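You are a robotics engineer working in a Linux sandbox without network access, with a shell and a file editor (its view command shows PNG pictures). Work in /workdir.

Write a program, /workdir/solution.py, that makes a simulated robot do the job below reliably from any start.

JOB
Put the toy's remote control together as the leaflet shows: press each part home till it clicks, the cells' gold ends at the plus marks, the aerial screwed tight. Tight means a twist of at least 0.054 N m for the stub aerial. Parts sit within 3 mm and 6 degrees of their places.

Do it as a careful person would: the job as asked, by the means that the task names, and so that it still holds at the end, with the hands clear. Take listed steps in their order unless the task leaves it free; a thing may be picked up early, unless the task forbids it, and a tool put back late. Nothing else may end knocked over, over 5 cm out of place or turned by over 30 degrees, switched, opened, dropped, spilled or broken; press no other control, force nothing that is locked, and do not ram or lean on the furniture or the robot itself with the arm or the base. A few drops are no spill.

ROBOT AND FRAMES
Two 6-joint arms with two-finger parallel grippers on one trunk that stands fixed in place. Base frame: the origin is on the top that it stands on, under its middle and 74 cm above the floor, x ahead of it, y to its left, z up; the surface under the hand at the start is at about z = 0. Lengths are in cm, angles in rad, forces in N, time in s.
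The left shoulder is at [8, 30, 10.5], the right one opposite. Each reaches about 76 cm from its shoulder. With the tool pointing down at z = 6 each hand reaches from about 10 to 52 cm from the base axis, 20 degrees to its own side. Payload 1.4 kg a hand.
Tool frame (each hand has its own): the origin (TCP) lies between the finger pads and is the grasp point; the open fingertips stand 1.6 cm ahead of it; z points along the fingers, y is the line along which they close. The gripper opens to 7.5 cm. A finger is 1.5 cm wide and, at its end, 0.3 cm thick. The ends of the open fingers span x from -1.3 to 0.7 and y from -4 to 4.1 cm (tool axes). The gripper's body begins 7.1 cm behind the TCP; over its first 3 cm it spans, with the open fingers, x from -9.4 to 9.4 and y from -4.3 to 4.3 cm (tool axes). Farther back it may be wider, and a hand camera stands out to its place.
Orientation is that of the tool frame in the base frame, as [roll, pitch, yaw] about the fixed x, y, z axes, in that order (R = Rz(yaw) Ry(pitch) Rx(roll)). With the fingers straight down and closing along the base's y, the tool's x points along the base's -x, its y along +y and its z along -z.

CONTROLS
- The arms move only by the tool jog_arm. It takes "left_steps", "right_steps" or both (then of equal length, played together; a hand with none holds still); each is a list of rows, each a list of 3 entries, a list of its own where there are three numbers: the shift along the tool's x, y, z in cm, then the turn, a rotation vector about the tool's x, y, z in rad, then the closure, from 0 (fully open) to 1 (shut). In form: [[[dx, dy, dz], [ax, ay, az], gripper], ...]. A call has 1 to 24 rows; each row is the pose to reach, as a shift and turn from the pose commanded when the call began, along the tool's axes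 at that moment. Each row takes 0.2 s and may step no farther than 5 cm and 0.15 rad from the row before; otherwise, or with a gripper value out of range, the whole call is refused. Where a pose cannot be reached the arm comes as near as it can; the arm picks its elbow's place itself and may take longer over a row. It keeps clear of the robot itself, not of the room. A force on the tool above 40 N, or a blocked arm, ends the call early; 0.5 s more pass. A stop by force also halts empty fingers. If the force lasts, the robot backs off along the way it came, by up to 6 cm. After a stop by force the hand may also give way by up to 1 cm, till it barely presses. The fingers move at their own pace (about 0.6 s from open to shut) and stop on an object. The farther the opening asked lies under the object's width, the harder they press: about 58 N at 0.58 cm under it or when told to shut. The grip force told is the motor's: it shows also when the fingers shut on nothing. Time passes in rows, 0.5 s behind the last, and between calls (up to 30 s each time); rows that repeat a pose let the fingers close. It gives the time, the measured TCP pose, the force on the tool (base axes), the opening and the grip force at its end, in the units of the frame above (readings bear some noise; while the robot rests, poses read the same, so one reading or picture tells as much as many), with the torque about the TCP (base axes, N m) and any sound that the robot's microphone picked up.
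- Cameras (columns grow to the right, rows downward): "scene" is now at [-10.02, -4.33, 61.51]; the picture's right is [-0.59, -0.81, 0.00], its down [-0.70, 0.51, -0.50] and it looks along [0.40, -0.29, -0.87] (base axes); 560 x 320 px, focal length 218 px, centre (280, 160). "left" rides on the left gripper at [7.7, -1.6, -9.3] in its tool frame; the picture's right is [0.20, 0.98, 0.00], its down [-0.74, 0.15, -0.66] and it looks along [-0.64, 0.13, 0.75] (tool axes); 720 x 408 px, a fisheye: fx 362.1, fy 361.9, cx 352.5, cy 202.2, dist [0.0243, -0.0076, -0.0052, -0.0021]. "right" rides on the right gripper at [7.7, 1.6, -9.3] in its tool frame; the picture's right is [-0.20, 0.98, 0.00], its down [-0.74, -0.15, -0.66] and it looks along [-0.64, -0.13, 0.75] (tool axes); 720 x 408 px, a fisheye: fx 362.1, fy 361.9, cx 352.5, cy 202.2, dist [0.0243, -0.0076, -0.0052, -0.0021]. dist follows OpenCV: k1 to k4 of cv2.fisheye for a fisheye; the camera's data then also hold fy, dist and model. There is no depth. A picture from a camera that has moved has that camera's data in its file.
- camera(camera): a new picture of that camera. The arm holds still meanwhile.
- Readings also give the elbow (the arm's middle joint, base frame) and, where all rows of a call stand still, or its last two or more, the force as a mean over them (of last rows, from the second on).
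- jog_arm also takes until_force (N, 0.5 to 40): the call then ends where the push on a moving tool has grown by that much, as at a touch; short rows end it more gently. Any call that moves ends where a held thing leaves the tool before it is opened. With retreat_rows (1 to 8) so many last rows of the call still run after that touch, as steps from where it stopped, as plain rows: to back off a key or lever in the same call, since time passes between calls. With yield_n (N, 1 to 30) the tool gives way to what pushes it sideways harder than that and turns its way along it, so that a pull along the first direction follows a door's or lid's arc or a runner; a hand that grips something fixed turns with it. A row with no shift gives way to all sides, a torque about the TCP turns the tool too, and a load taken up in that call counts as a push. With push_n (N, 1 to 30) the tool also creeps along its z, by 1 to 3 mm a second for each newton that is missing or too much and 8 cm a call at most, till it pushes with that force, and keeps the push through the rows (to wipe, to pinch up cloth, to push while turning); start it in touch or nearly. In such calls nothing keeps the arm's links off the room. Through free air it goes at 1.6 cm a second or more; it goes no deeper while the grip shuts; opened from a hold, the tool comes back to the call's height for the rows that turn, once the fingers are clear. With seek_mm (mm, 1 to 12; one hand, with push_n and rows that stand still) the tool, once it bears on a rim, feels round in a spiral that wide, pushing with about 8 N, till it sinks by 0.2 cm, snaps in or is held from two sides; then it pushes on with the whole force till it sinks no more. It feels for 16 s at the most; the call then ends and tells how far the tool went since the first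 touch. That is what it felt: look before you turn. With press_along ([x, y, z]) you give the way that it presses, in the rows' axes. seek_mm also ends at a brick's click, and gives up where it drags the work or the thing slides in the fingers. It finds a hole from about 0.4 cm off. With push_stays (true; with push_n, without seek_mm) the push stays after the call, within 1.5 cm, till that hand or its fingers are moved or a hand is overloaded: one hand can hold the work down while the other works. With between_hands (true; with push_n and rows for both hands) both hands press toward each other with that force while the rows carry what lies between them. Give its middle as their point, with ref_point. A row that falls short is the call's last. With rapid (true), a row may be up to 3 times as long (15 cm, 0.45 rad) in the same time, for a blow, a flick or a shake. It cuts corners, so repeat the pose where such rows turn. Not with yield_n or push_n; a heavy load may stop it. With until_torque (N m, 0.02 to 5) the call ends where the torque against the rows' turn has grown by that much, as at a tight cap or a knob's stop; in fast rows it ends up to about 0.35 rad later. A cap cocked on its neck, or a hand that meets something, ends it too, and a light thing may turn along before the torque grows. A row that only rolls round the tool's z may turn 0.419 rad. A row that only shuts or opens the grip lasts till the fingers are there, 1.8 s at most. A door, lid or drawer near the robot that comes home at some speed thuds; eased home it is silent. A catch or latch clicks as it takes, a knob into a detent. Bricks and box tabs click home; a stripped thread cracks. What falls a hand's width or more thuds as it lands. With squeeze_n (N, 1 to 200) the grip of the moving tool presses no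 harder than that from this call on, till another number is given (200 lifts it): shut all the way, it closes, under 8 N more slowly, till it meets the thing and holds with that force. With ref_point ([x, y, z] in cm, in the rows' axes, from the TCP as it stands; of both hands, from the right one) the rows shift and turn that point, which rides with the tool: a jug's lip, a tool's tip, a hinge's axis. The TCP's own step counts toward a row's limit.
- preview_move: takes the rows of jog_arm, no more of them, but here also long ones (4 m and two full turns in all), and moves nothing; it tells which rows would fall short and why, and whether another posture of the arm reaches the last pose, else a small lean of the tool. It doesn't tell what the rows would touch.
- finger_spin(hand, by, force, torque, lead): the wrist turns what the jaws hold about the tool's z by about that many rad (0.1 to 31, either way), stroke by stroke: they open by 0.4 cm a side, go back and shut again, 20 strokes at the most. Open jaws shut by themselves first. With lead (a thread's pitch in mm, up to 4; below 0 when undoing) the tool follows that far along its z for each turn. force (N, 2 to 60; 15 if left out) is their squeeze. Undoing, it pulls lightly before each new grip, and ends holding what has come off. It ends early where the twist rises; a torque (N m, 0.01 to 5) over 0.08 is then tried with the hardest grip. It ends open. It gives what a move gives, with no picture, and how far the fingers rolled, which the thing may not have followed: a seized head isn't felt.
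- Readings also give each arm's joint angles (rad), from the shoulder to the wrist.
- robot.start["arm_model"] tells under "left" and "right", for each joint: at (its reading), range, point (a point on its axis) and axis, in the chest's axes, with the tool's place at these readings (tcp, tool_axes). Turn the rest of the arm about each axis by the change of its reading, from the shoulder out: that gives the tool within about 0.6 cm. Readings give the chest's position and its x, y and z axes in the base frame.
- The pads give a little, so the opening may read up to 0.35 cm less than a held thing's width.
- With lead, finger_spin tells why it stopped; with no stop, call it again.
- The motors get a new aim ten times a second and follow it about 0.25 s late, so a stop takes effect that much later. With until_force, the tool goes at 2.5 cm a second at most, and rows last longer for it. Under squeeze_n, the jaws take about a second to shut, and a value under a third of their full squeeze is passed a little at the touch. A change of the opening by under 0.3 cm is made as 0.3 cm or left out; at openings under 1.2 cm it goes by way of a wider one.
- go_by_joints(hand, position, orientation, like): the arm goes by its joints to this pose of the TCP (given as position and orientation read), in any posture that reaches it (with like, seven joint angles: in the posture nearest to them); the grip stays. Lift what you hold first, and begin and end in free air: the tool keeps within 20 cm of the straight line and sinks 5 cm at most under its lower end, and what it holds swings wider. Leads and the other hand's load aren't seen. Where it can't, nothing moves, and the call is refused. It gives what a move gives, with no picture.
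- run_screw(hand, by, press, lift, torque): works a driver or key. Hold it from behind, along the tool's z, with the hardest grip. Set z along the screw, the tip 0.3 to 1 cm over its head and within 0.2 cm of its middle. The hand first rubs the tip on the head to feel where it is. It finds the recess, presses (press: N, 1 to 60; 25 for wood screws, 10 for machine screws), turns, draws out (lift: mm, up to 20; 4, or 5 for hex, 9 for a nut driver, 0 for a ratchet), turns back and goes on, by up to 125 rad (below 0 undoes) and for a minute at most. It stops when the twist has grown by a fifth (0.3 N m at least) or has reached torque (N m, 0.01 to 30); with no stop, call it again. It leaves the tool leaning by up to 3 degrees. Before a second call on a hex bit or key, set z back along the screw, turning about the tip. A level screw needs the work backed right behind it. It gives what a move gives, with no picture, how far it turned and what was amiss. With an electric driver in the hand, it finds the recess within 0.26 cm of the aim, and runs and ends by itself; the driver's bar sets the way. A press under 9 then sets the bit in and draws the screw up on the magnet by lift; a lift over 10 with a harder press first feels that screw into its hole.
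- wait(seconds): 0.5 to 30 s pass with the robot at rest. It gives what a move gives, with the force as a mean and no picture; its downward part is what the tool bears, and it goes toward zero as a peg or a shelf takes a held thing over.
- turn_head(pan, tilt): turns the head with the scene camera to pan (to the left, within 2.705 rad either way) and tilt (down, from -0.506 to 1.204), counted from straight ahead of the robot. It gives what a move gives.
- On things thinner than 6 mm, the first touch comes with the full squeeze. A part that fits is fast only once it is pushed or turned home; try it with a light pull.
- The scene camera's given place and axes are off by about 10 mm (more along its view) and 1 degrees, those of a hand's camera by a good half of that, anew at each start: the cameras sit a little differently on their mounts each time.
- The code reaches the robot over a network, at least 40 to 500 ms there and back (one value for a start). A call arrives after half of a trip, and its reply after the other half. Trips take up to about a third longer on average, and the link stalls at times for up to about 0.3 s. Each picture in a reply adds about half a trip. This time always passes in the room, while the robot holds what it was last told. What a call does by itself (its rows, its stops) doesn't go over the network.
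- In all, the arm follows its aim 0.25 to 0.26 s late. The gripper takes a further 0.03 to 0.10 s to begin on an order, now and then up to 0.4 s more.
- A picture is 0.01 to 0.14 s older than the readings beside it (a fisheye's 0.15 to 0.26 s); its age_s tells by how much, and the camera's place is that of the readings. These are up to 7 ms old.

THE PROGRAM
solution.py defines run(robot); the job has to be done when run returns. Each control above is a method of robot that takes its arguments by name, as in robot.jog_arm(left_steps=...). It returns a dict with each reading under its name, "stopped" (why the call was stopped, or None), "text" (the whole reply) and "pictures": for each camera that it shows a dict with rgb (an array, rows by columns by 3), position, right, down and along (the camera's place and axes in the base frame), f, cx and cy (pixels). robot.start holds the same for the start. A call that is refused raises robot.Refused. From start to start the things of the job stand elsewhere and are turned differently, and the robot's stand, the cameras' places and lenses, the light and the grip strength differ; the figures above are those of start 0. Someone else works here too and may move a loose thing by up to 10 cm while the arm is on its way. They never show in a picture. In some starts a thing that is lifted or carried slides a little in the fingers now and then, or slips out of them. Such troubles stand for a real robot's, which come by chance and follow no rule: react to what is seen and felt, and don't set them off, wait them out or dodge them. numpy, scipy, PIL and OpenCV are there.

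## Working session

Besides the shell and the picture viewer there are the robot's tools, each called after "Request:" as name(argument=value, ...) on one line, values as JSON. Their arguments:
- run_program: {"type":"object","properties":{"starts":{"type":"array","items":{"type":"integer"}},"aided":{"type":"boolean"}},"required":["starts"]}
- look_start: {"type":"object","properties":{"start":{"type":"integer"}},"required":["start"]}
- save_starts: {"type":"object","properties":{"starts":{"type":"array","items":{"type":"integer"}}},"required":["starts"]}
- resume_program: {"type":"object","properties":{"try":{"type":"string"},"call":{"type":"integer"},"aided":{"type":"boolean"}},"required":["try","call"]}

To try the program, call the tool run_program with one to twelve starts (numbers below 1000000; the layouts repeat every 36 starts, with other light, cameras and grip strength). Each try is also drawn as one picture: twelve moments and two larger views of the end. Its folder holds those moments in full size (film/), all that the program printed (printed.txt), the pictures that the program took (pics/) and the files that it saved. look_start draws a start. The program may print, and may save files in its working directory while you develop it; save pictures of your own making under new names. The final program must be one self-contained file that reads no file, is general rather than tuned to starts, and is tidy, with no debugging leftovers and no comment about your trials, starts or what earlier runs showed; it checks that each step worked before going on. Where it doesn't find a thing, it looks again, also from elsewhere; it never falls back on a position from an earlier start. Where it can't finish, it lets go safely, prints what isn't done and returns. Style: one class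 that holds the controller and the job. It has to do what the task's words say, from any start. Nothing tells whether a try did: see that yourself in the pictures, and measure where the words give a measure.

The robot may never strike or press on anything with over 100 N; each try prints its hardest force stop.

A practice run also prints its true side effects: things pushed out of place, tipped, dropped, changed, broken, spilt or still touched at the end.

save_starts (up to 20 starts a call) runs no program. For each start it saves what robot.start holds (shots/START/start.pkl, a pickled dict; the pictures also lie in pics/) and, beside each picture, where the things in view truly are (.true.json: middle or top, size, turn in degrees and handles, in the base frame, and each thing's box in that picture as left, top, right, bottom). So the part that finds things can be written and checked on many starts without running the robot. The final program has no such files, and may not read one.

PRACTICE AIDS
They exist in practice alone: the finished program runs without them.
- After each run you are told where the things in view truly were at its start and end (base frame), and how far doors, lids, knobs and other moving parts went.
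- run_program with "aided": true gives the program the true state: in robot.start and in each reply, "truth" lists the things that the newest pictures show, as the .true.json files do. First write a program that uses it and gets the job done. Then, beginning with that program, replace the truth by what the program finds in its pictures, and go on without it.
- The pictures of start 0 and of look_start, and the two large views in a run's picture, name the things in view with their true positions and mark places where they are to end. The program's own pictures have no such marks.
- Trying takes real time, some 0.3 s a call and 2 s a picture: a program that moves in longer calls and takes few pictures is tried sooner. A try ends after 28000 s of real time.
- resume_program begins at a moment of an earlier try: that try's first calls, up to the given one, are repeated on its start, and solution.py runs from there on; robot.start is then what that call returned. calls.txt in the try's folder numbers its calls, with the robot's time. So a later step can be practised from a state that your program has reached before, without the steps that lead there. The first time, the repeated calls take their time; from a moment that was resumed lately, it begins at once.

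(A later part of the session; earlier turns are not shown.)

```bash
cd /workdir && sed -n '417,440p' runs/092_start281/log.txt | cut -c1-170; echo ...; sed -n '545,900p' runs/092_start281/log.txt | grep -v -E "^ *(loc|held|pull|sticks|touch|TAP)" | cut -c1-150 | head -150
```

```text
STEP 13 aerial CHECKPOINT 468
 loc 471 l aerial q0.96 s0.77 n180 [25.29, 24.7, 0.64, 0.66, -0.41, -9.31] e0.5 0.1s
   plan c471 ('aerial', 'left', (0.1528024488034323), (0.1528024488034323), None)
 loc 474 l aerial q0.96 s0.77 n171 [25.18, 24.49, 0.85, 0.99, 0.42, -3.71] e0.2 0.1s
 loc 477 l aerial q0.94 s0.79 n223 [25.15, 24.26, 0.85, 1.6, 0.03, -7.4] e0.2 0.1s
   touch c480 -1.83 17.36 0.1 -179.38 1.1 -98.26 F -0.3 0.6 5.9 o 2.96
   floor c480 -0.30822427316600387
   grip c485 1.26 56.9 [0.2, -0.2, 0.5]
   hold c485 [-0.04, -0.12, -0.05] [-0.3, -0.3, -0.1]
 loc 488 l case q0.79 s0.58 n858 [17.89, 7.96, 0.24, -0.81, 0.27, -30.65] e0.3 0.1s
 held 488 aerial () q0.57 s0.66 n78 d [-0.19, 0.0, 0.02] [-0.0, -1.5, -0.0] open 1.26
   miss c488 [0.09, 0.56, 0.13] [2.8, -0.6, 0.0]
 loc 491 l case q0.85 s0.56 n1447 [18.07, 8.12, 0.2, -0.94, 0.3, -30.43] e0.2 0.2s
 held 491 aerial () q0.55 s0.69 n75 d [-0.01, -0.01, -0.02] [0.4, 1.5, 0.0] open 1.26
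   miss c491 [-0.09, -0.17, -0.06] [-1.3, 0.8, -0.1]
 loc 493 l case q0.80 s0.58 n1437 [17.97, 8.05, 0.18, -0.9, 0.27, -30.78] e0.2 0.2s
 held 493 aerial () q0.79 s0.71 n109 d [0.04, -0.0, -0.05] [0.2, 1.7, 0.0] open 1.26
   miss c493 [0.04, 0.08, 0.29] [-2.2, 0.2, 0.0]
   touch c495 6.51 1.31 3.26 -0.11 0.1 0.09 F -0.4 -0.8 4.3 o 1.26
 loc 496 l case q0.78 s0.55 n1497 [18.0, 8.05, 0.13, -0.94, 0.36, -30.7] e0.2 0.2s
 held 496 aerial () q0.71 s0.67 n99 d [-0.06, 0.01, 0.01] [-0.1, -0.3, -0.0] open 1.26
   miss c496 [-0.36, 0.19, 0.31] [0.3, -0.1, 0.1]
   TAP c496 6.5 1.34 3.31 0.27 -0.1 0.06 F -0.4 -0.8 4.3 o 1.26
      truth [([6.45, 1.31, 7.0], [3.4, 10.6], -83, 0)]
...
   plan c585 ('aerial', 'left', (0.6222435085583764), (0.5976112833254994), None)
   floor c597 -0.3036217809478392
   grip c601 1.28 57.7 [-0.4, 0.5, -0.3]
   hold c601 [-0.05, -0.05, 0.12] [0.2, -0.1, 0.1]
   miss c604 [0.33, 0.56, 0.23] [0.4, 0.1, -0.0]
   miss c607 [-0.0, -0.09, 0.04] [-1.5, -0.2, 0.6]
   miss c609 [-0.04, -0.26, -0.0] [-0.6, 0.0, 0.1]
   miss c611 [-0.02, -0.09, 0.0] [0.0, -0.0, -0.1]
   miss c614 [-0.47, 0.08, 0.29] [0.3, -0.1, -0.0]
      truth [([6.33, 1.12, 7.0], [3.4, 10.6], -83, 0)]
   miss c620 [0.17, -0.24, 0.41] [0.6, -0.7, -0.2]
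      truth [([7.01, 0.95, 7.0], [3.4, 10.6], -84, 1)]
   miss c626 [0.14, -0.11, 0.4] [0.0, -0.7, -0.1]
      truth [([6.91, 1.12, 7.0], [3.4, 10.6], -84, 1)]
   miss c632 [0.16, -0.16, 0.42] [-0.2, -0.7, 0.1]
      truth [([6.91, 1.12, 7.0], [3.4, 10.6], -84, 2)]
   miss c638 [0.12, -0.08, 0.41] [-0.2, -0.4, 0.2]
      truth [([6.91, 1.12, 7.0], [3.4, 10.6], -84, 1)]
   miss c644 [0.2, -0.07, 0.42] [-0.5, -0.7, 0.3]
      truth [([7.0, 1.17, 7.0], [3.4, 10.6], -84, 2)]
   miss c650 [0.21, 0.03, 0.41] [-0.2, -0.6, 0.3]
      truth [([7.03, 1.31, 7.0], [3.4, 10.6], -84, 1)]
   miss c656 [0.2, 0.03, 0.42] [-0.3, -0.5, -0.0]
      truth [([7.03, 1.31, 7.0], [3.4, 10.6], -84, 1)]
   miss c662 [0.19, 0.01, 0.41] [0.2, -0.5, 0.4]
      truth [([7.0, 1.17, 7.0], [3.4, 10.6], -84, 1)]
   miss c669 [-0.06, -0.09, 0.4] [-0.2, 0.1, -0.2]
      truth [([6.77, 1.15, 7.0], [3.4, 10.6], -84, 1)]
   miss c675 [0.25, -0.02, 0.41] [-0.3, -0.6, -0.1]
      truth [([7.08, 1.22, 7.0], [3.4, 10.6], -84, 2)]
   miss c681 [0.23, 0.06, 0.43] [-0.1, -0.9, 0.1]
      truth [([7.03, 1.31, 7.0], [3.4, 10.6], -84, 2)]
   miss c687 [0.15, 0.03, 0.42] [-0.1, -0.7, 0.1]
      truth [([6.94, 1.26, 7.0], [3.4, 10.6], -84, 1)]
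   TROUBLE c687 the aerial does not go onto its pins
      at insert:1914 < bring:2363 < fit_part:2444
   plan c701 ('aerial', 'left', (1.2013968204540337), (0.6996636093046859), None)
   floor c711 -0.20838293868696156
   grip c715 1.28 57.1 [0.1, -0.1, 0.6]
   hold c715 [-0.02, -0.02, -0.04] [-0.1, 0.3, 0.1]
   miss c718 [0.1, -0.04, 0.65] [0.7, -1.6, -0.9]
   miss c720 [0.18, 0.07, 0.23] [0.1, -1.0, 0.3]
   miss c722 [0.05, -0.05, -0.01] [0.0, 0.1, 0.1]
   miss c725 [-0.09, 0.39, 0.66] [-0.2, 0.1, 0.1]
      truth [([6.82, 1.65, 7.0], [3.4, 10.6], -47, 3)]
   miss c731 [0.23, -0.01, 0.43] [-1.0, 1.3, 0.2]
      truth [([7.2, 1.41, 7.0], [3.3, 10.6], -47, 3)]
   miss c737 [-0.04, -0.37, 0.47] [-1.2, -0.5, -0.2]
      truth [([7.01, 0.95, 7.0], [3.4, 10.6], -47, 1)]
   miss c743 [0.13, -0.43, 0.43] [-0.6, 0.1, 0.1]
      truth [([7.24, 0.96, 7.0], [3.4, 10.6], -47, 1)]
   miss c749 [0.03, -0.18, 0.42] [-0.8, -0.3, 0.1]
      truth [([6.96, 1.03, 7.0], [3.4, 10.6], -47, 1)]
   miss c756 [0.05, -0.13, 0.41] [-0.5, -0.4, -0.2]
      truth [([6.91, 1.12, 7.0], [3.4, 10.6], -47, 1)]
   miss c762 [0.06, -0.16, 0.41] [-0.6, -0.4, -0.0]
      truth [([6.91, 1.12, 7.0], [3.4, 10.6], -47, 1)]
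   miss c768 [0.04, -0.19, 0.42] [-0.7, -0.6, 0.0]
      truth [([6.96, 1.03, 7.0], [3.4, 10.6], -47, 1)]
   miss c774 [0.05, -0.23, 0.42] [-0.7, -0.2, 0.2]
      truth [([6.96, 1.03, 7.0], [3.4, 10.6], -47, 1)]
   miss c780 [0.02, 0.02, -0.0] [-0.2, -0.8, 0.5]
      truth [([6.81, 1.29, 6.6], [3.0, 10.2], -47, 0)]
   press c781 6.86 1.22 2.87 0.06 -0.96 30.58 F -0.4 -0.1 8.3 o 1.28
   press c782 6.89 1.18 3.01 -0.11 -0.83 30.59 F 0.6 -1.2 2.1 o 1.28
   grip c805 1.26 56.9 [-0.3, -0.9, 0.8]
   regrip [([6.84, 1.32, 6.6], [3.0, 10.2], -156, 0)] [18.11, 8.16, 0.11, -0.94, -0.01, -31.59]
   grip c818 1.28 56.7 [1.3, -0.5, 0.4]
   regrip [([6.84, 1.32, 6.5], [2.9, 10.1], 67, 0)] [18.08, 8.13, 0.12, -1.06, 0.0, -31.44]
   grip c830 1.29 56.8 [-0.5, 0.4, -1.0]
   regrip [([6.81, 1.19, 6.5], [2.9, 10.1], -70, 0)] [18.14, 8.17, 0.11, -0.85, -0.07, -31.78]
   grip c843 1.28 57.3 [-1.0, 0.4, 0.4]
   regrip [([6.81, 1.19, 6.5], [2.9, 10.1], 153, 0)] [18.16, 8.19, 0.09, -0.7, -0.09, -31.8]
   grip c857 1.28 57.0 [0.2, -0.8, 0.5]
   regrip [([6.81, 1.19, 6.4], [2.8, 10.0], 16, 0)] [18.23, 8.21, 0.08, -0.75, -0.36, -31.85]
   grip c869 1.28 56.8 [-0.4, 0.1, -0.1]
   regrip [([6.86, 1.1, 6.4], [2.8, 10.0], -120, 0)] [18.26, 8.28, 0.08, -0.64, -0.0, -32.0]
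   grip c880 1.28 57.0 [-0.8, 1.2, 1.2]
   regrip [([6.81, 1.19, 6.4], [2.8, 10.0], 103, 0)] [18.25, 8.23, 0.09, -0.67, -0.04, -31.84]
   grip c899 1.29 56.8 [0.0, -0.5, 0.5]
   regrip [([6.81, 1.19, 6.3], [2.7, 9.9], -35, 0)] [18.21, 8.32, 0.06, -0.8, 0.05, -31.7]
   grip c920 1.28 56.4 [0.2, 0.9, -0.4]
   regrip [([6.81, 1.19, 6.3], [2.7, 9.9], -171, 0)] [18.25, 8.32, 0.06, -0.72, -0.07, -31.91]
   grip c942 1.26 56.5 [-1.1, 0.4, 0.0]
   regrip [([6.86, 1.1, 6.3], [2.7, 9.9], 52, 0)] [18.23, 8.35, 0.06, -0.66, 0.1, -31.96]
   grip c961 1.26 57.3 [-1.4, 1.0, -0.3]
   regrip [([6.84, 1.22, 6.3], [2.7, 9.9], -18, 0)] [18.28, 8.34, 0.07, -0.69, 0.06, -32.09]
   free c961 [0.02 0.04 0.02 0.02 0.01]
   twist c971 0.009
   twist c980 0.009
   twist c989 0.014
   twist c998 0.021
   twist c1007 0.079
   twist c1016 0.097
DONE aerial calls 553 cpu 48 t 1417 [([6.84, 1.22, 6.3], [2.7, 9.9], -18, 0)]
   ALSO [([0.04, 1.22, 1.9], [1.2, 2.7], 0, 0)] [([4.09, 1.23, 3.9], [3.3, 4.5], 36, 0), ([-4.09, 1.16, 3.9], [3.3, 4.5], -27, 0)] [([0.0, 3.4], 0)]
STEP 14 cell CHECKPOINT 1021
   plan c1023 ('cell', 'left', (9.529121715034194), (0.0), ([24., -4.]))
   !! c1025 None ['every row is in reach']
   floor c1033 0.6449726451480116
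   grip c1038 1.24 56.9 [0.7, 0.0, 0.1]
   hold c1038 [-0.01, -0.01, -0.06] [-0.3, 0.0, -0.1]
   plan c1049 ('cell', 'right', (0.5835929516801025), (0.0), None)
   floor c1056 0.4534245979139373
   grip c1060 1.26 57.0 [-0.8, -0.6, -0.5]
   hold c1060 [-0.06, -0.06, 0.08] [0.2, 0.0, 0.0]
   miss c1063 [0.6, -0.56, 0.07] [-1.2, 0.1, 5.5]
   miss c1066 [-0.12, 0.1, 0.05] [0.2, -1.3, -1.4]
   miss c1068 [-0.05, 0.14, 0.14] [0.3, 0.6, 1.2]
   miss c1070 [0.08, 0.0, -0.06] [-0.0, -0.1, 0.0]
   miss c1074 [-0.12, 0.0, 0.4] [0.5, 0.3, -0.4]
      truth [([2.82, -1.93, 1.8], [1.0, 2.7], -2, 12)]
   TROUBLE c1081 the case is not where it was
      at sight:1707 < bring:2377 < fit_part:2444
   !! c1083 None ['heard: thud']
   tips c1111 [-0.04, 0.19, -1.03] [-0.1, 0.6, 0.1]
   tips c1113 [-0.02, 0.21, -0.87] [-0.1, -0.0, -0.2]
   tips c1115 [0.04, -0.05, -0.92] [-0.1, 0.0, -0.1]
   press c1118 2.71 -2.29 1.01 179.94 -0.01 90.19 F -1.2 0.2 11.1 o 0.7
   press c1119 2.65 -2.29 1.09 179.99 0.11 90.13 F 0.0 0.3 4.3 o 0.7
   TROUBLE c1121 the cell does not sit home
      at fasten:2403 < fit_part:2448
   tips c1131 [-0.04, 0.22, -0.96] [-0.1, 0.4, -0.1]
   tips c1133 [-0.04, 0.15, -0.87] [-0.1, 0.4, -0.3]
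   tips c1135 [0.06, 0.01, -0.84] [0.1, -0.2, -0.1]
   press c1138 2.79 -2.16 0.68 179.76 0.14 90.09 F 0.1 0.5 9.4 o 0.61
   press c1139 2.72 -2.12 0.76 179.87 0.13 89.97 F -1.6 0.1 2.1 o 0.61
   TROUBLE c1141 the cell does not sit home
      at fasten:2403 < fit_part:2448
```

```bash
cd /workdir && sed -n '845,905p' runs/092_start281/log.txt | cut -c1-170; for r in 084 089 092; do for d in runs/${r}_start*; do awk '/^STEP 13/{f=1} /^STEP 14/{f=0} f&&/TAP/{n++} END{printf "%d ", n}' $d/log.txt; done; echo; done; ls runs/092_start281 | head -20
```

```text
 held 1068 cell () q0.59 s0.30 n86 d [-0.04, 0.02, -0.02] [-0.0, -1.8, -0.9] open 1.26
 held 1068 cell (True,) q0.51 s0.28 n70 d [-0.02, -0.01, -0.08] [-0.1, -2.7, 0.4] open 1.26
   miss c1068 [-0.05, 0.14, 0.14] [0.3, 0.6, 1.2]
 loc 1070 r case q0.64 s0.55 n928 [18.57, 9.14, 0.36, 0.52, 0.59, -36.1] e0.5 1.6s
 held 1070 cell () q0.60 s0.37 n87 d [0.02, 0.0, -0.0] [0.0, 0.5, 0.2] open 1.26
 held 1070 cell (True,) q0.47 s0.36 n71 d [0.03, 0.01, -0.04] [-0.1, 0.1, 0.1] open 1.26
   miss c1070 [0.08, 0.0, -0.06] [-0.0, -0.1, 0.0]
   touch c1073 2.8 -1.84 1.73 0.26 0.2 -0.12 F -1.1 -0.2 4.0 o 1.26
 loc 1074 r case q0.63 s0.60 n897 [18.65, 9.11, 0.33, 0.27, 0.62, -35.72] e0.5 0.4s
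 held 1074 cell () q0.52 s0.36 n70 d [-0.01, 0.01, -0.02] [0.0, -0.2, -0.1] open 1.26
 held 1074 cell (True,) q0.40 s0.38 n60 d [-0.52, -0.02, 0.44] [-0.1, -10.5, -0.1] open 1.26
   miss c1074 [-0.12, 0.0, 0.4] [0.5, 0.3, -0.4]
   TAP c1074 2.69 -1.9 1.76 0.54 0.32 -0.41 F -1.1 -0.2 4.0 o 1.26
      truth [([2.82, -1.93, 1.8], [1.0, 2.7], -2, 12)]
   pull c1079 ((-0.0), [(0.59), (0.19)])
 loc 1081 r case None 1.4s
   TROUBLE c1081 the case is not where it was
      at sight:1707 < bring:2377 < fit_part:2444
   !! c1083 None ['heard: thud']
 loc 1085 l case None 0.5s
 loc 1087 l case None 0.5s
 loc 1090 r case None 0.5s
 loc 1093 l case None 0.6s
 loc 1095 l case None 0.5s
 loc 1098 r battery cover q0.96 s0.82 n129 [35.36, 8.34, -0.06, 0.22, -0.26, 48.08] e0.6 0.2s
 loc 1101 l battery cover q0.97 s0.90 n220 [35.05, 8.04, -0.2, -0.47, -0.2, 48.02] e0.2 0.2s
 loc 1103 r case q0.80 s0.48 n490 [29.84, -43.84, -0.12, -0.33, 0.05, 79.95] e0.1 0.9s
 loc 1105 r case q0.80 s0.67 n1000 [29.58, -44.25, -0.29, 0.44, -0.14, 79.37] e0.4 0.5s
 loc 1108 r case q0.75 s0.59 n1088 [29.88, -43.91, -0.09, 0.6, -0.21, 80.07] e0.1 0.5s
 loc 1111 r case q0.72 s0.62 n1254 [29.83, -43.99, -0.15, 0.22, -0.01, 80.23] e0.1 0.6s
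   tips c1111 [-0.04, 0.19, -1.03] [-0.1, 0.6, 0.1]
 loc 1113 r case q0.72 s0.63 n1264 [29.81, -44.13, -0.09, 0.12, -0.03, 80.09] e0.2 0.3s
   tips c1113 [-0.02, 0.21, -0.87] [-0.1, -0.0, -0.2]
 loc 1115 r case q0.70 s0.65 n1219 [29.81, -44.08, -0.09, 0.04, -0.11, 80.14] e0.2 0.6s
   tips c1115 [0.04, -0.05, -0.92] [-0.1, 0.0, -0.1]
   touch c1117 2.66 -2.29 1.11 179.87 0.11 90.13 F 1.3 -1.4 4.1 o 0.7
   press c1118 2.71 -2.29 1.01 179.94 -0.01 90.19 F -1.2 0.2 11.1 o 0.7
   press c1119 2.65 -2.29 1.09 179.99 0.11 90.13 F 0.0 0.3 4.3 o 0.7
   TROUBLE c1121 the cell does not sit home
      at fasten:2403 < fit_part:2448
 loc 1125 r case q0.81 s0.68 n1002 [29.82, -44.23, -0.07, -0.14, -0.18, 80.17] e0.3 0.3s
 loc 1128 r case q0.75 s0.57 n1055 [29.85, -43.89, -0.07, 0.48, -0.08, 80.34] e0.1 0.3s
 loc 1131 r case q0.72 s0.64 n1250 [29.85, -43.95, -0.08, 0.09, -0.03, 80.31] e0.1 0.6s
   tips c1131 [-0.04, 0.22, -0.96] [-0.1, 0.4, -0.1]
 loc 1133 r case q0.73 s0.63 n1282 [29.83, -44.09, -0.09, 0.04, -0.03, 80.15] e0.2 0.3s
   tips c1133 [-0.04, 0.15, -0.87] [-0.1, 0.4, -0.3]
 loc 1135 r case q0.71 s0.63 n1248 [29.85, -44.06, -0.05, 0.0, -0.04, 80.17] e0.2 0.6s
   tips c1135 [0.06, 0.01, -0.84] [0.1, -0.2, -0.1]
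   touch c1137 2.73 -2.18 0.81 -179.95 0.19 90.14 F 0.3 0.8 3.3 o 0.61
   press c1138 2.79 -2.16 0.68 179.76 0.14 90.09 F 0.1 0.5 9.4 o 0.61
   press c1139 2.72 -2.12 0.76 179.87 0.13 89.97 F -1.6 0.1 2.1 o 0.61
   TROUBLE c1141 the cell does not sit home
      at fasten:2403 < fit_part:2448
 loc 1145 r case q0.82 s0.68 n1007 [29.83, -44.2, -0.04, -0.23, -0.03, 80.24] e0.3 0.3s
 loc 1147 r case q0.78 s0.63 n1086 [29.66, -43.79, 0.07, 0.29, -0.16, 80.4] e0.2 0.3s
 loc 1147 r cell q0.91 s0.66 n126 [33.46, -30.33, 0.15, -0.08, -0.14, -100.15] e0.2 1.7s
   plan c1147 ('cell', 'right', (3.9298292059124433), (1.9645331563546042), ([24.,  0.]))
 loc 1150 r cell q0.88 s0.70 n141 [33.42, -30.46, 0.2, 0.08, -0.12, -99.99] e0.0 0.2s
 loc 1153 r cell q0.92 s0.66 n157 [33.53, -30.55, 0.23, -0.0, 0.42, -100.46] e0.1 0.2s
   touch c1156 13.81 -1.67 0.2 -179.5 -22.64 179.15 F -0.2 1.8 2.1 o 3.01
   floor c1156 0.6384575685886982
2 2 2 0 2 2 2 2 2 2 2 2 
2 2 2 2 4 3 4 3 2 2 2 11 
0 9 0 2 2 36 2 2 3 2 3 3 
calls.txt
film
film.png
fit023.pkl
fit027.pkl
fit029.pkl
fit031.pkl
fit033.pkl
fit035.pkl
fit037.pkl
fit039.pkl
fit041.pkl
fit043.pkl
fit045.pkl
fit047.pkl
fit050.pkl
fit052.pkl
fit054.pkl
fit056.pkl
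fit059.pkl
```

```bash
cd /workdir && sed -n '625,665p' runs/092_start285/log.txt | cut -c1-170; cat dev/cat.py | head -40; cat dev/devcls.py
```

```text
 loc 877 l case q0.75 s0.64 n1071 [32.76, 1.98, 0.0, -0.03, 0.04, -60.51] e0.1 0.3s
   grip c881 1.28 51.2 [-0.5, -1.3, 0.0]
   regrip [([6.84, 1.25, 6.3], [2.7, 9.9], 75, 0)] [32.76, 1.98, 0.0, -0.03, 0.04, -60.51]
 loc 897 l case q0.74 s0.63 n1049 [32.74, 1.99, -0.02, -0.02, 0.18, -59.96] e0.2 0.3s
   grip c901 1.27 51.2 [-0.3, 0.0, 0.5]
   regrip [([6.84, 1.25, 6.3], [2.7, 9.9], 18, 0)] [32.74, 1.99, -0.02, -0.02, 0.18, -59.96]
 loc 917 l case q0.74 s0.64 n1064 [32.82, 1.9, 0.09, 0.05, -0.17, -60.66] e0.1 0.3s
   grip c921 1.27 51.1 [0.3, -0.4, 0.9]
   regrip [([6.84, 1.25, 6.3], [2.7, 9.9], -39, 0)] [32.82, 1.9, 0.09, 0.05, -0.17, -60.66]
   free c921 [0.01 0.01 0.01 0.02 0.02 0.02 0.01]
   twist c931 0.014
   twist c940 0.014
   twist c949 0.014
   twist c958 0.014
   twist c967 0.039
   twist c976 0.039
 loc 983 l case q0.78 s0.63 n1066 [32.95, 2.07, 0.0, -0.14, -0.1, -61.41] e0.2 0.3s
   grip c987 1.27 51.1 [-0.5, 0.0, 0.3]
   regrip [([6.81, 1.14, 6.3], [2.7, 9.9], -79, 0)] [32.95, 2.07, 0.0, -0.14, -0.1, -61.41]
   twist c997 0.039
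   twist c1006 0.04
   twist c1015 0.048
   twist c1024 0.048
   twist c1033 0.048
   twist c1042 0.048
 loc 1048 l case None 1.3s
   TROUBLE c1048 the case is not where it was
      at sight:1707 < regrip:2055 < regrip:2646 < screw_tight:2100 < tighten:2422 < fit_part:2446
 loc 1051 l case q0.83 s0.67 n1236 [37.04, 3.9, -0.0, -0.26, -0.44, -97.45] e0.1 1.6s
 loc 1055 r case q0.78 s0.64 n1296 [36.77, 4.01, 0.11, -0.46, -0.13, -97.24] e0.3 0.3s
 loc 1061 r case q0.77 s0.70 n1819 [36.96, 3.88, 0.19, -0.44, -0.12, -97.62] e0.2 0.4s
   grip c1065 1.27 51.1 [1.3, 0.4, 0.0]
   regrip [([6.81, 1.14, 6.3], [2.7, 9.9], -79, 0)] [36.96, 3.88, 0.19, -0.44, -0.12, -97.62]
   free c1065 [0.01 0.01 0.01 0.02 0.02 0.02 0.01]
   twist c1075 0.085
DONE aerial calls 535 cpu 19 t 1738 [([6.81, 1.14, 6.3], [2.7, 9.9], -79, 0)]
   ALSO [([-0.05, 1.2, 1.9], [1.2, 2.7], 0, 0)] [([-4.08, 1.21, 3.9], [3.3, 4.5], 10, 0), ([4.1, 1.11, 3.9], [3.3, 4.5], -124, 0)] [([0.0, 3.4], 0)]
STEP 14 cell CHECKPOINT 1080
 loc 1083 l case q0.78 s0.68 n1521 [37.17, 3.56, -0.04, -0.4, -0.08, -98.93] e0.2 0.3s
   station c1083 ((0.8999999999999999), (0.0), ([24.,  0.]), (-2.0943951023931957))
 loc 1085 l cell q0.85 s0.84 n117 [30.5, 19.1, 0.71, 0.01, 0.25, -14.63] e0.3 0.2s
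# cat.py scale crop run:start:ids ...
import sys,os,cv2,numpy as np
exec(open('/workdir/dev/replay.py').read())
sc=float(sys.argv[1]); mode=sys.argv[2]; ims=[]
for spec in sys.argv[3:]:
  run_,ids=spec.rsplit(':',1); d=rundir(run_)
  for i in ids.split(','):
    raw=i.endswith('r'); cl=i.endswith('c'); i=int(i.rstrip('rc')); a,shot=load(run_,i); F=[]
    try:
        f=open(f'{d}/fit{i:03d}.pkl','rb')
        while not raw: F.append(pickle.load(f))
    except (EOFError,FileNotFoundError): pass
    F=[(n,a.solids(a.case) if n=='case' else KINDS[n].solids,T) for n,s,T in F]
    F=list({(n,)+tuple((T[:3,3]/3).round()):(n,s,T) for n,s,T in F}.values())
    items=[visible_edges(shot,s,T,[(b[1],b[2]) for b in F if b[0]!=n],0.12/sc).pixels for n,s,T in F]
    crop=None if mode=='auto' and items else [0,0,720,408] if mode in('full','auto') else [int(v) for v in mode.split(',')]
    ims.append(draw(classes(shot)[:,:,::-1] if cl else a.D['picture']['rgb'],items[-1:] if crop is None else items,crop,sc,text=f'{run_}:{i}'))
cv2.imwrite('/workdir/pics/m.png',sheet(ims,1560))


import pickle, time, traceback, os
np.set_printoptions(suppress=True, linewidth=200, precision=2)
TN = {'remote control case': 'case', 'parts rest': 'rest', 'circuit board': 'board', 'lever switch': 'lying switch', 'horn button': 'button', 'radio module': 'module',
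      'face cover': 'face cover', 'lever knob': 'knob', 'stub aerial': 'aerial', 'battery cell': 'cell', 'battery cover': 'battery cover'}
LOG = open('log.txt', 'w')
def log(*a):
    print(*a, file=LOG); LOG.flush()
def fmt(T): return np.r_[T[:3, 3], np.degrees(Rotation.from_matrix(T[:3, :3]).as_euler('xyz'))].round(2).tolist()
def tw(o): return f'{o[:3].round(2).tolist()} {np.degrees(o[3:]).round(1).tolist()}'
def freeze(d):
    idx = lambda x, L: None if x is None else [t is x for t in L].index(True)
    ts = [Rec(**dict(vars(t), kind=None, place=idx(t.place, PLACES))) for t in d.things]
    arms = {h: Rec(**dict(vars(a), held=idx(a.held, d.things))) for h, a in d.arms.items()}
    st = {k: v for k, v in vars(d).items() if k not in ('robot', 'things', 'case', 'rest', 'face', 'arms', 'picture', 'reading', 'shots', 'dropped')}
    st.update(things=ts, arms=arms, busy=d.busy.hand, reading={k: v for k, v in d.reading.items() if k not in ('pictures', 'arm_model')})
    return st
def thaw(d, st):
    vars(d).update(st)
    for t in d.things: t.kind = KINDS[t.name]; t.place = None if t.place is None else PLACES[t.place]
    for a in d.arms.values(): a.held = None if a.held is None else d.things[a.held]
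    d.case, d.rest, d.face = d.things[:3]; d.busy = d.arms[vars(d).get('busy', 'right')]; vars(d).setdefault('shunned', []); vars(d).setdefault('thread', None); vars(d).setdefault('station', d.case.pose)
    for t in d.things:
        for k, v in dict(handled=t.place is not None, tumbled=False, astray=False, pushes=0).items(): vars(t).setdefault(k, v)
    for a in d.arms.values(): vars(a).setdefault('span', d.opening(a) if a.held else 0); vars(a).setdefault('trail', [])
    for a in d.arms.values():
        if 'shift' not in vars(a):
            a.shift = np.zeros(3); e = np.diag(np.r_[OFFSETS, .15, .15, .2]); e[6:, :6] = -jacobian(a, a.home, a.tool[:3, 3])[:3] * OFFSETS; a.prior = e @ e.T; a.spread = np.diag(np.r_[np.zeros(6), [.01] * 3]) + np.pad(a.spread, (0, 3)); d.old = True
    if 'fences' not in vars(d):
        d.fences = [(flat(*arm.points[0, :2]), (-3.3, -10, 0), (3.3, 10, 6.4)) for arm in d.arms.values()] + [(T, np.add(low, 0.8), np.subtract(high, 0.8)) for T, low, high in d.stand[:2]]
    return d
class Enough(Exception): pass
class Dev(Assembler):
    resumed = False; limit = 1900; calls = 0; dropped = None; truth = []; pressing = False; pressed = -9; step = 0; skipping = 0; stop_after = 99
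    def call(self, control, **a):
        if self.calls > self.limit: raise Enough()
        try: r = super().call(control, **a)
        finally: self.calls += 1
        if control == 'camera':
            self.picture = r['pictures'][a['camera']]; self.truth = r.get('truth', [])
            if self.dropped is not None and self.dropped.pose is not None:
                c = [t for t in self.truth if TN.get(t['name'], '#').endswith(upright(self.dropped.name)) and np.linalg.norm(self.dropped.pose[:2, 3] - t['centre'][:2]) < 12]
                if c: log('   LANDED', [(t['centre'], t['foot_top_z'], t['yaw'], t['tilt']) for t in c]); self.dropped = None
        else:
            extra = [l for l in r['text'].split('\n') if not l.startswith(('t:', 'stops so far', 'left_', 'right_', 'chest', 'head', 'left joints', 'right joints'))]
            if extra or r['stopped']: log('   !!', f'c{self.calls}', r['stopped'], extra)
        return r
    def grip(self, arm, force):
        super().grip(arm, force); r = self.reading; self.gripped = r['t']; log('   grip', f'c{self.calls}', self.opening(arm), r[arm.hand + '_gripper_force'], r[arm.hand + '_ft_force']); return r
    def snap(self, arm):
        shot = super().snap(arm); shot.n = self.calls
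        pickle.dump(dict(picture=dict(self.picture, rgb=None), hand=arm.hand,  state=freeze(self)), open(f'snap{self.calls:03d}.pkl', 'wb'))
        return shot
    def terr(self, thing):
        c = [t for t in self.truth if TN.get(t['name'], '#').endswith(upright(thing.name))]
        if not c: return ''
        mid = carry(thing.pose, (thing.kind.high + thing.kind.low) / 2)
        t = min(c, key=lambda t: np.linalg.norm(mid[:2] - t['centre'][:2])); e = mid[:2] - t['centre'][:2]
        return f'e{np.linalg.norm(e):.1f}' + (' WRONG' if np.linalg.norm(e) > 3 and thing.name not in LARGE or np.linalg.norm(e) > 5 else '')
    def locate(self, shot, thing, *a, **k):
        t0 = time.process_time(); r = super().locate(shot, thing, *a, **k)
        if r is not None or thing.pose is not None:
            log(f' loc {shot.n} {shot.arm.hand[0]} {thing.name}', None if r is None else f'q{r.quality:.2f} s{r.score:.2f} n{r.count} {fmt(thing.pose)} {self.terr(thing)}', f'{time.process_time() - t0:.1f}s')
        if r is not None: pickle.dump((thing.name, [t.name for t in self.things if t.fast] if thing is self.case else None, r.pose), open(f'fit{shot.n:03d}.pkl', 'ab'))
        return r
    def measure_held(self, shot, *a, **k):
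        r = super().measure_held(shot, *a, **k); p = shot.arm.held
        log(f' held {shot.n} {p.name} {a} q{r.quality:.2f} s{r.score:.2f} n{r.count} d', tw(np.kron(np.eye(2), p.in_tool[:3, :3]) @ offset(p.in_tool, shot.arm.mount @ r.pose)), 'open', self.opening(shot.arm))
        pickle.dump((p.name, None, r.pose), open(f'fit{shot.n:03d}.pkl', 'ab'))
        return r
    def sticks(self, arm):
        r = super().sticks(arm); log('   sticks', r, self.truth_rel(arm.held.name)); return r
    def sits(self, part, seat):
        r = super().sits(part, seat); log('   sits', r, self.truth_rel(part.name)); return r
    def truth_rel(self, name):
        c = [t for t in self.truth if t['name'] == 'remote control case']
        if not c: return None
        C = inverse(flat(*c[0]['centre'][:2], 0, np.radians(c[0]['yaw'])))
        out = [(carry(C, t['centre']).round(2).tolist(), t['foot_top_z'], round(float(wrap(t['yaw'] - c[0]['yaw'], 360))), t['tilt']) for t in self.truth if TN.get(t['name'], '').endswith(upright(name))]
        return [o for o in out if np.linalg.norm(o[0][:2]) < 8]
    def get(self, name, k=0): return [t for t in self.things if t.name == name][k]
    def trace(self, what, value):
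        log('  ', what, f'c{self.calls}', tw(value) if isinstance(value, np.ndarray) and value.shape == (6,) else str(value).replace('np.float64', '').replace('array', ''))
        if what == 'TROUBLE' and 'slipped' in str(value):
            arm = [a for a in self.arms.values() if a.held][0]; self.dropped = arm.held; log('   SLIP', arm.held.name, fmt(self.tool(arm) @ arm.held.in_tool), 'since grip', round(self.reading['t'] - self.gripped, 1))
        if what == 'TROUBLE' and len(self.shunned) >= 7: raise Enough()
        if what == 'TROUBLE':
            log('      at', ' < '.join(f'{f.name}:{f.lineno}' for f in traceback.extract_tb(value.__traceback__)[::-1] if f.name not in ('attempt',)))
    def tune(self, arm):
        super().tune(arm); log('   bias', f'c{self.calls}', np.degrees(arm.bias).round(1), arm.shift.round(1), np.degrees(np.sqrt(np.diag(arm.spread)[:6])).round(2))
    def state(self, arm, tag):
        r = self.reading; h = arm.hand
        rel = inverse(self.case.pose) @ self.tool(arm) @ arm.held.in_tool if arm.held else inverse(self.case.pose) @ self.tool(arm) @ pose((0, 0, TIP))
        log('  ', tag, f'c{self.calls}', *np.round(fmt(rel), 2), 'F', *r[h + '_ft_force'], 'o', r[h + '_opening'])
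    def compare(self, arm, seat, *a):
        m = super().compare(arm, seat, *a)
        if self.pressed == self.calls - 1: self.state(arm, 'TAP'); log('      truth', self.truth_rel(arm.held.name))
        return m
    def shove(self, *a):
        super().shove(*a); self.call('camera', camera=self.busy.hand); log('   shoved', f'c{self.calls}', self.busy.hand, self.truth_rel('battery cover'))
    def regrip(self, arm):
        super().regrip(arm); log('   regrip', self.truth_rel('aerial'), fmt(self.case.pose))
    def checkpoint(self):
        pickle.dump(freeze(self), open(f'state{self.calls}.pkl', 'wb'))
    def touch(self, arm, *a, **k):
        r = super().touch(arm, *a, **k); self.pressed = self.calls; self.state(arm, f'touch'); return r
    def press(self, arm, *a, **k):
        self.pressing = True
        try: return super().press(arm, *a, **k)
        finally: self.pressing = False; self.pressed = self.calls
    def jog(self, arm, *a, **k):
        r = super().jog(arm, *a, **k)
        if self.pressing: self.state(arm, 'press')
        return r
    def attempt(self, step, *a):
        if step.__name__ == 'press_again':
            if self.step > self.stop_after or self.resumed: return
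            if self.latched != a[1]: log('   AGAIN', self.latched, a[1], f'c{self.calls}')
            return super().attempt(step, *a)
        if self.skipping: self.skipping -= 1; return
        self.resumed = False
        if self.step > self.stop_after: return
        self.checkpoint(); c, t0 = self.calls, time.process_time(); name = a[0].name if a and hasattr(a[0], 'name') else step.__name__
        log('STEP', self.step, name, 'CHECKPOINT', self.calls)
        super().attempt(step, *a); self.step += 1
        log('DONE', name, f'calls {self.calls - c} cpu {time.process_time() - t0:.0f} t {self.reading["t"]:.0f}', self.truth_rel(name) if a and hasattr(a[0], 'name') else '')
        if self.step > 10: log('   ALSO', self.truth_rel('face cover'), self.truth_rel('knob'), [(t['foot_top_z'], t['tilt']) for t in self.truth if t['name'] == 'remote control case'])
STATE = None
def make(robot):
    if STATE is None: return Dev(robot)
    import base64, zlib
    key = lambda s: sum(np.abs(np.subtract(s['reading'][h + '_position'], robot.start[h + '_position'])).sum() for h in HANDS) if 'left_position' in robot.start else abs(s['reading']['t'] - robot.start.get('t', 0))
    d = thaw(Dev.__new__(Dev), min([pickle.loads(zlib.decompress(base64.b64decode(s))) for s in STATE], key=key)); d.robot = robot; d.skipping = d.step; d.resumed = True; vars(d).setdefault('latched', sum(t.fast and t.place.spot is not None for t in d.things))
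    return d
def run(robot, stop_after=99):
    d = make(robot); d.stop_after = stop_after
    try: d.work()
    except Enough: log('ENOUGH'); print('ENOUGH')
    except Exception: log(traceback.format_exc()); print('CRASH')
    log('END', d.calls)
```

```bash
cd /workdir && export OMP_NUM_THREADS=1; cat runs/09[0-3]_start*/log.txt runs/08[4-9]_start*/log.txt 2>/dev/null | grep "pull c" | sed 's/[][(),]/ /g' | awk '{m=($4>$5)?$4:$5; printf "%s:%s/%s\n", $3,$4,$5}' | awk -F'[:/]' '{m=($2>$3)?$2:$3; if (m<0.68 || $1<0.8) print}' | tr '\n' ' '; python dev/cat.py 1.0 full 92:281:1074r,1079r,1081r,1085r; cat runs/092_start281/printed.txt; sed -n '1070,1090p' runs/092_start281/calls.txt | cut -c1-150
```

```text
-0.03:0.68/0.14 0.03:0.68/0.23 1.25:0.27/0.6 -0.01:0.77/0.16 0.02:0.86/0.5 0.08:0.66/0.21 1.24:0.24/0.44 1.14:0.19/0.67 -0.01:0.84/0.85 -0.0:0.59/0.19 0.05:0.75/0.17 0.03:0.92/0.92 0.01:0.75/0.22 1.47:0.21/0.67 0.02:0.76/0.19 -0.03:0.78/0.05 1.47:0.6/0.59 0.04:0.77/0.4 1.43:0.23/0.62 -0.01:0.75/0.18 0.02:0.74/0.22 0.26:0.34/0.18 0.02:0.76/0.17 0.01:0.8/0.32 -0.01:0.83/0.5 -0.0:0.76/0.12 0.01:0.78/0.24 0.05:0.74/0.34 0.01:0.75/0.2 0.02:0.84/0.51 0.06:0.75/0.2 0.04:0.78/0.28 -0.02:0.82/0.24 0.02:0.73/0.18 0.03:0.77/0.2 0.01:0.76/0.37 -0.01:0.71/0.2 0.01:0.87/0.53 0.1:0.79/0.31 -0.04:0.68/0.17 0.01:0.78/0.37 0.07:0.78/0.43 0.02:0.78/0.06 0.24:0.82/0.82 1070 1491.3 s camera
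1071 1496.0 s jog_arm
1072 1497.8 s jog_arm
1073 1499.6 s jog_arm
1074 1499.7 s camera
1075 1501.2 s jog_arm
1076 1502.2 s jog_arm
1077 1503.1 s jog_arm
1078 1503.9 s jog_arm
1079 1503.9 s camera
1080 1505.7 s jog_arm
1081 1505.7 s camera
1082 1508.8 s jog_arm
1083 1513.7 s jog_arm
1084 1516.7 s jog_arm
1085 1516.7 s camera
1086 1519.9 s jog_arm
1087 1519.9 s camera
1088 1524.0 s jog_arm
1089 1527.6 s jog_arm
1090 1527.6 s camera
```

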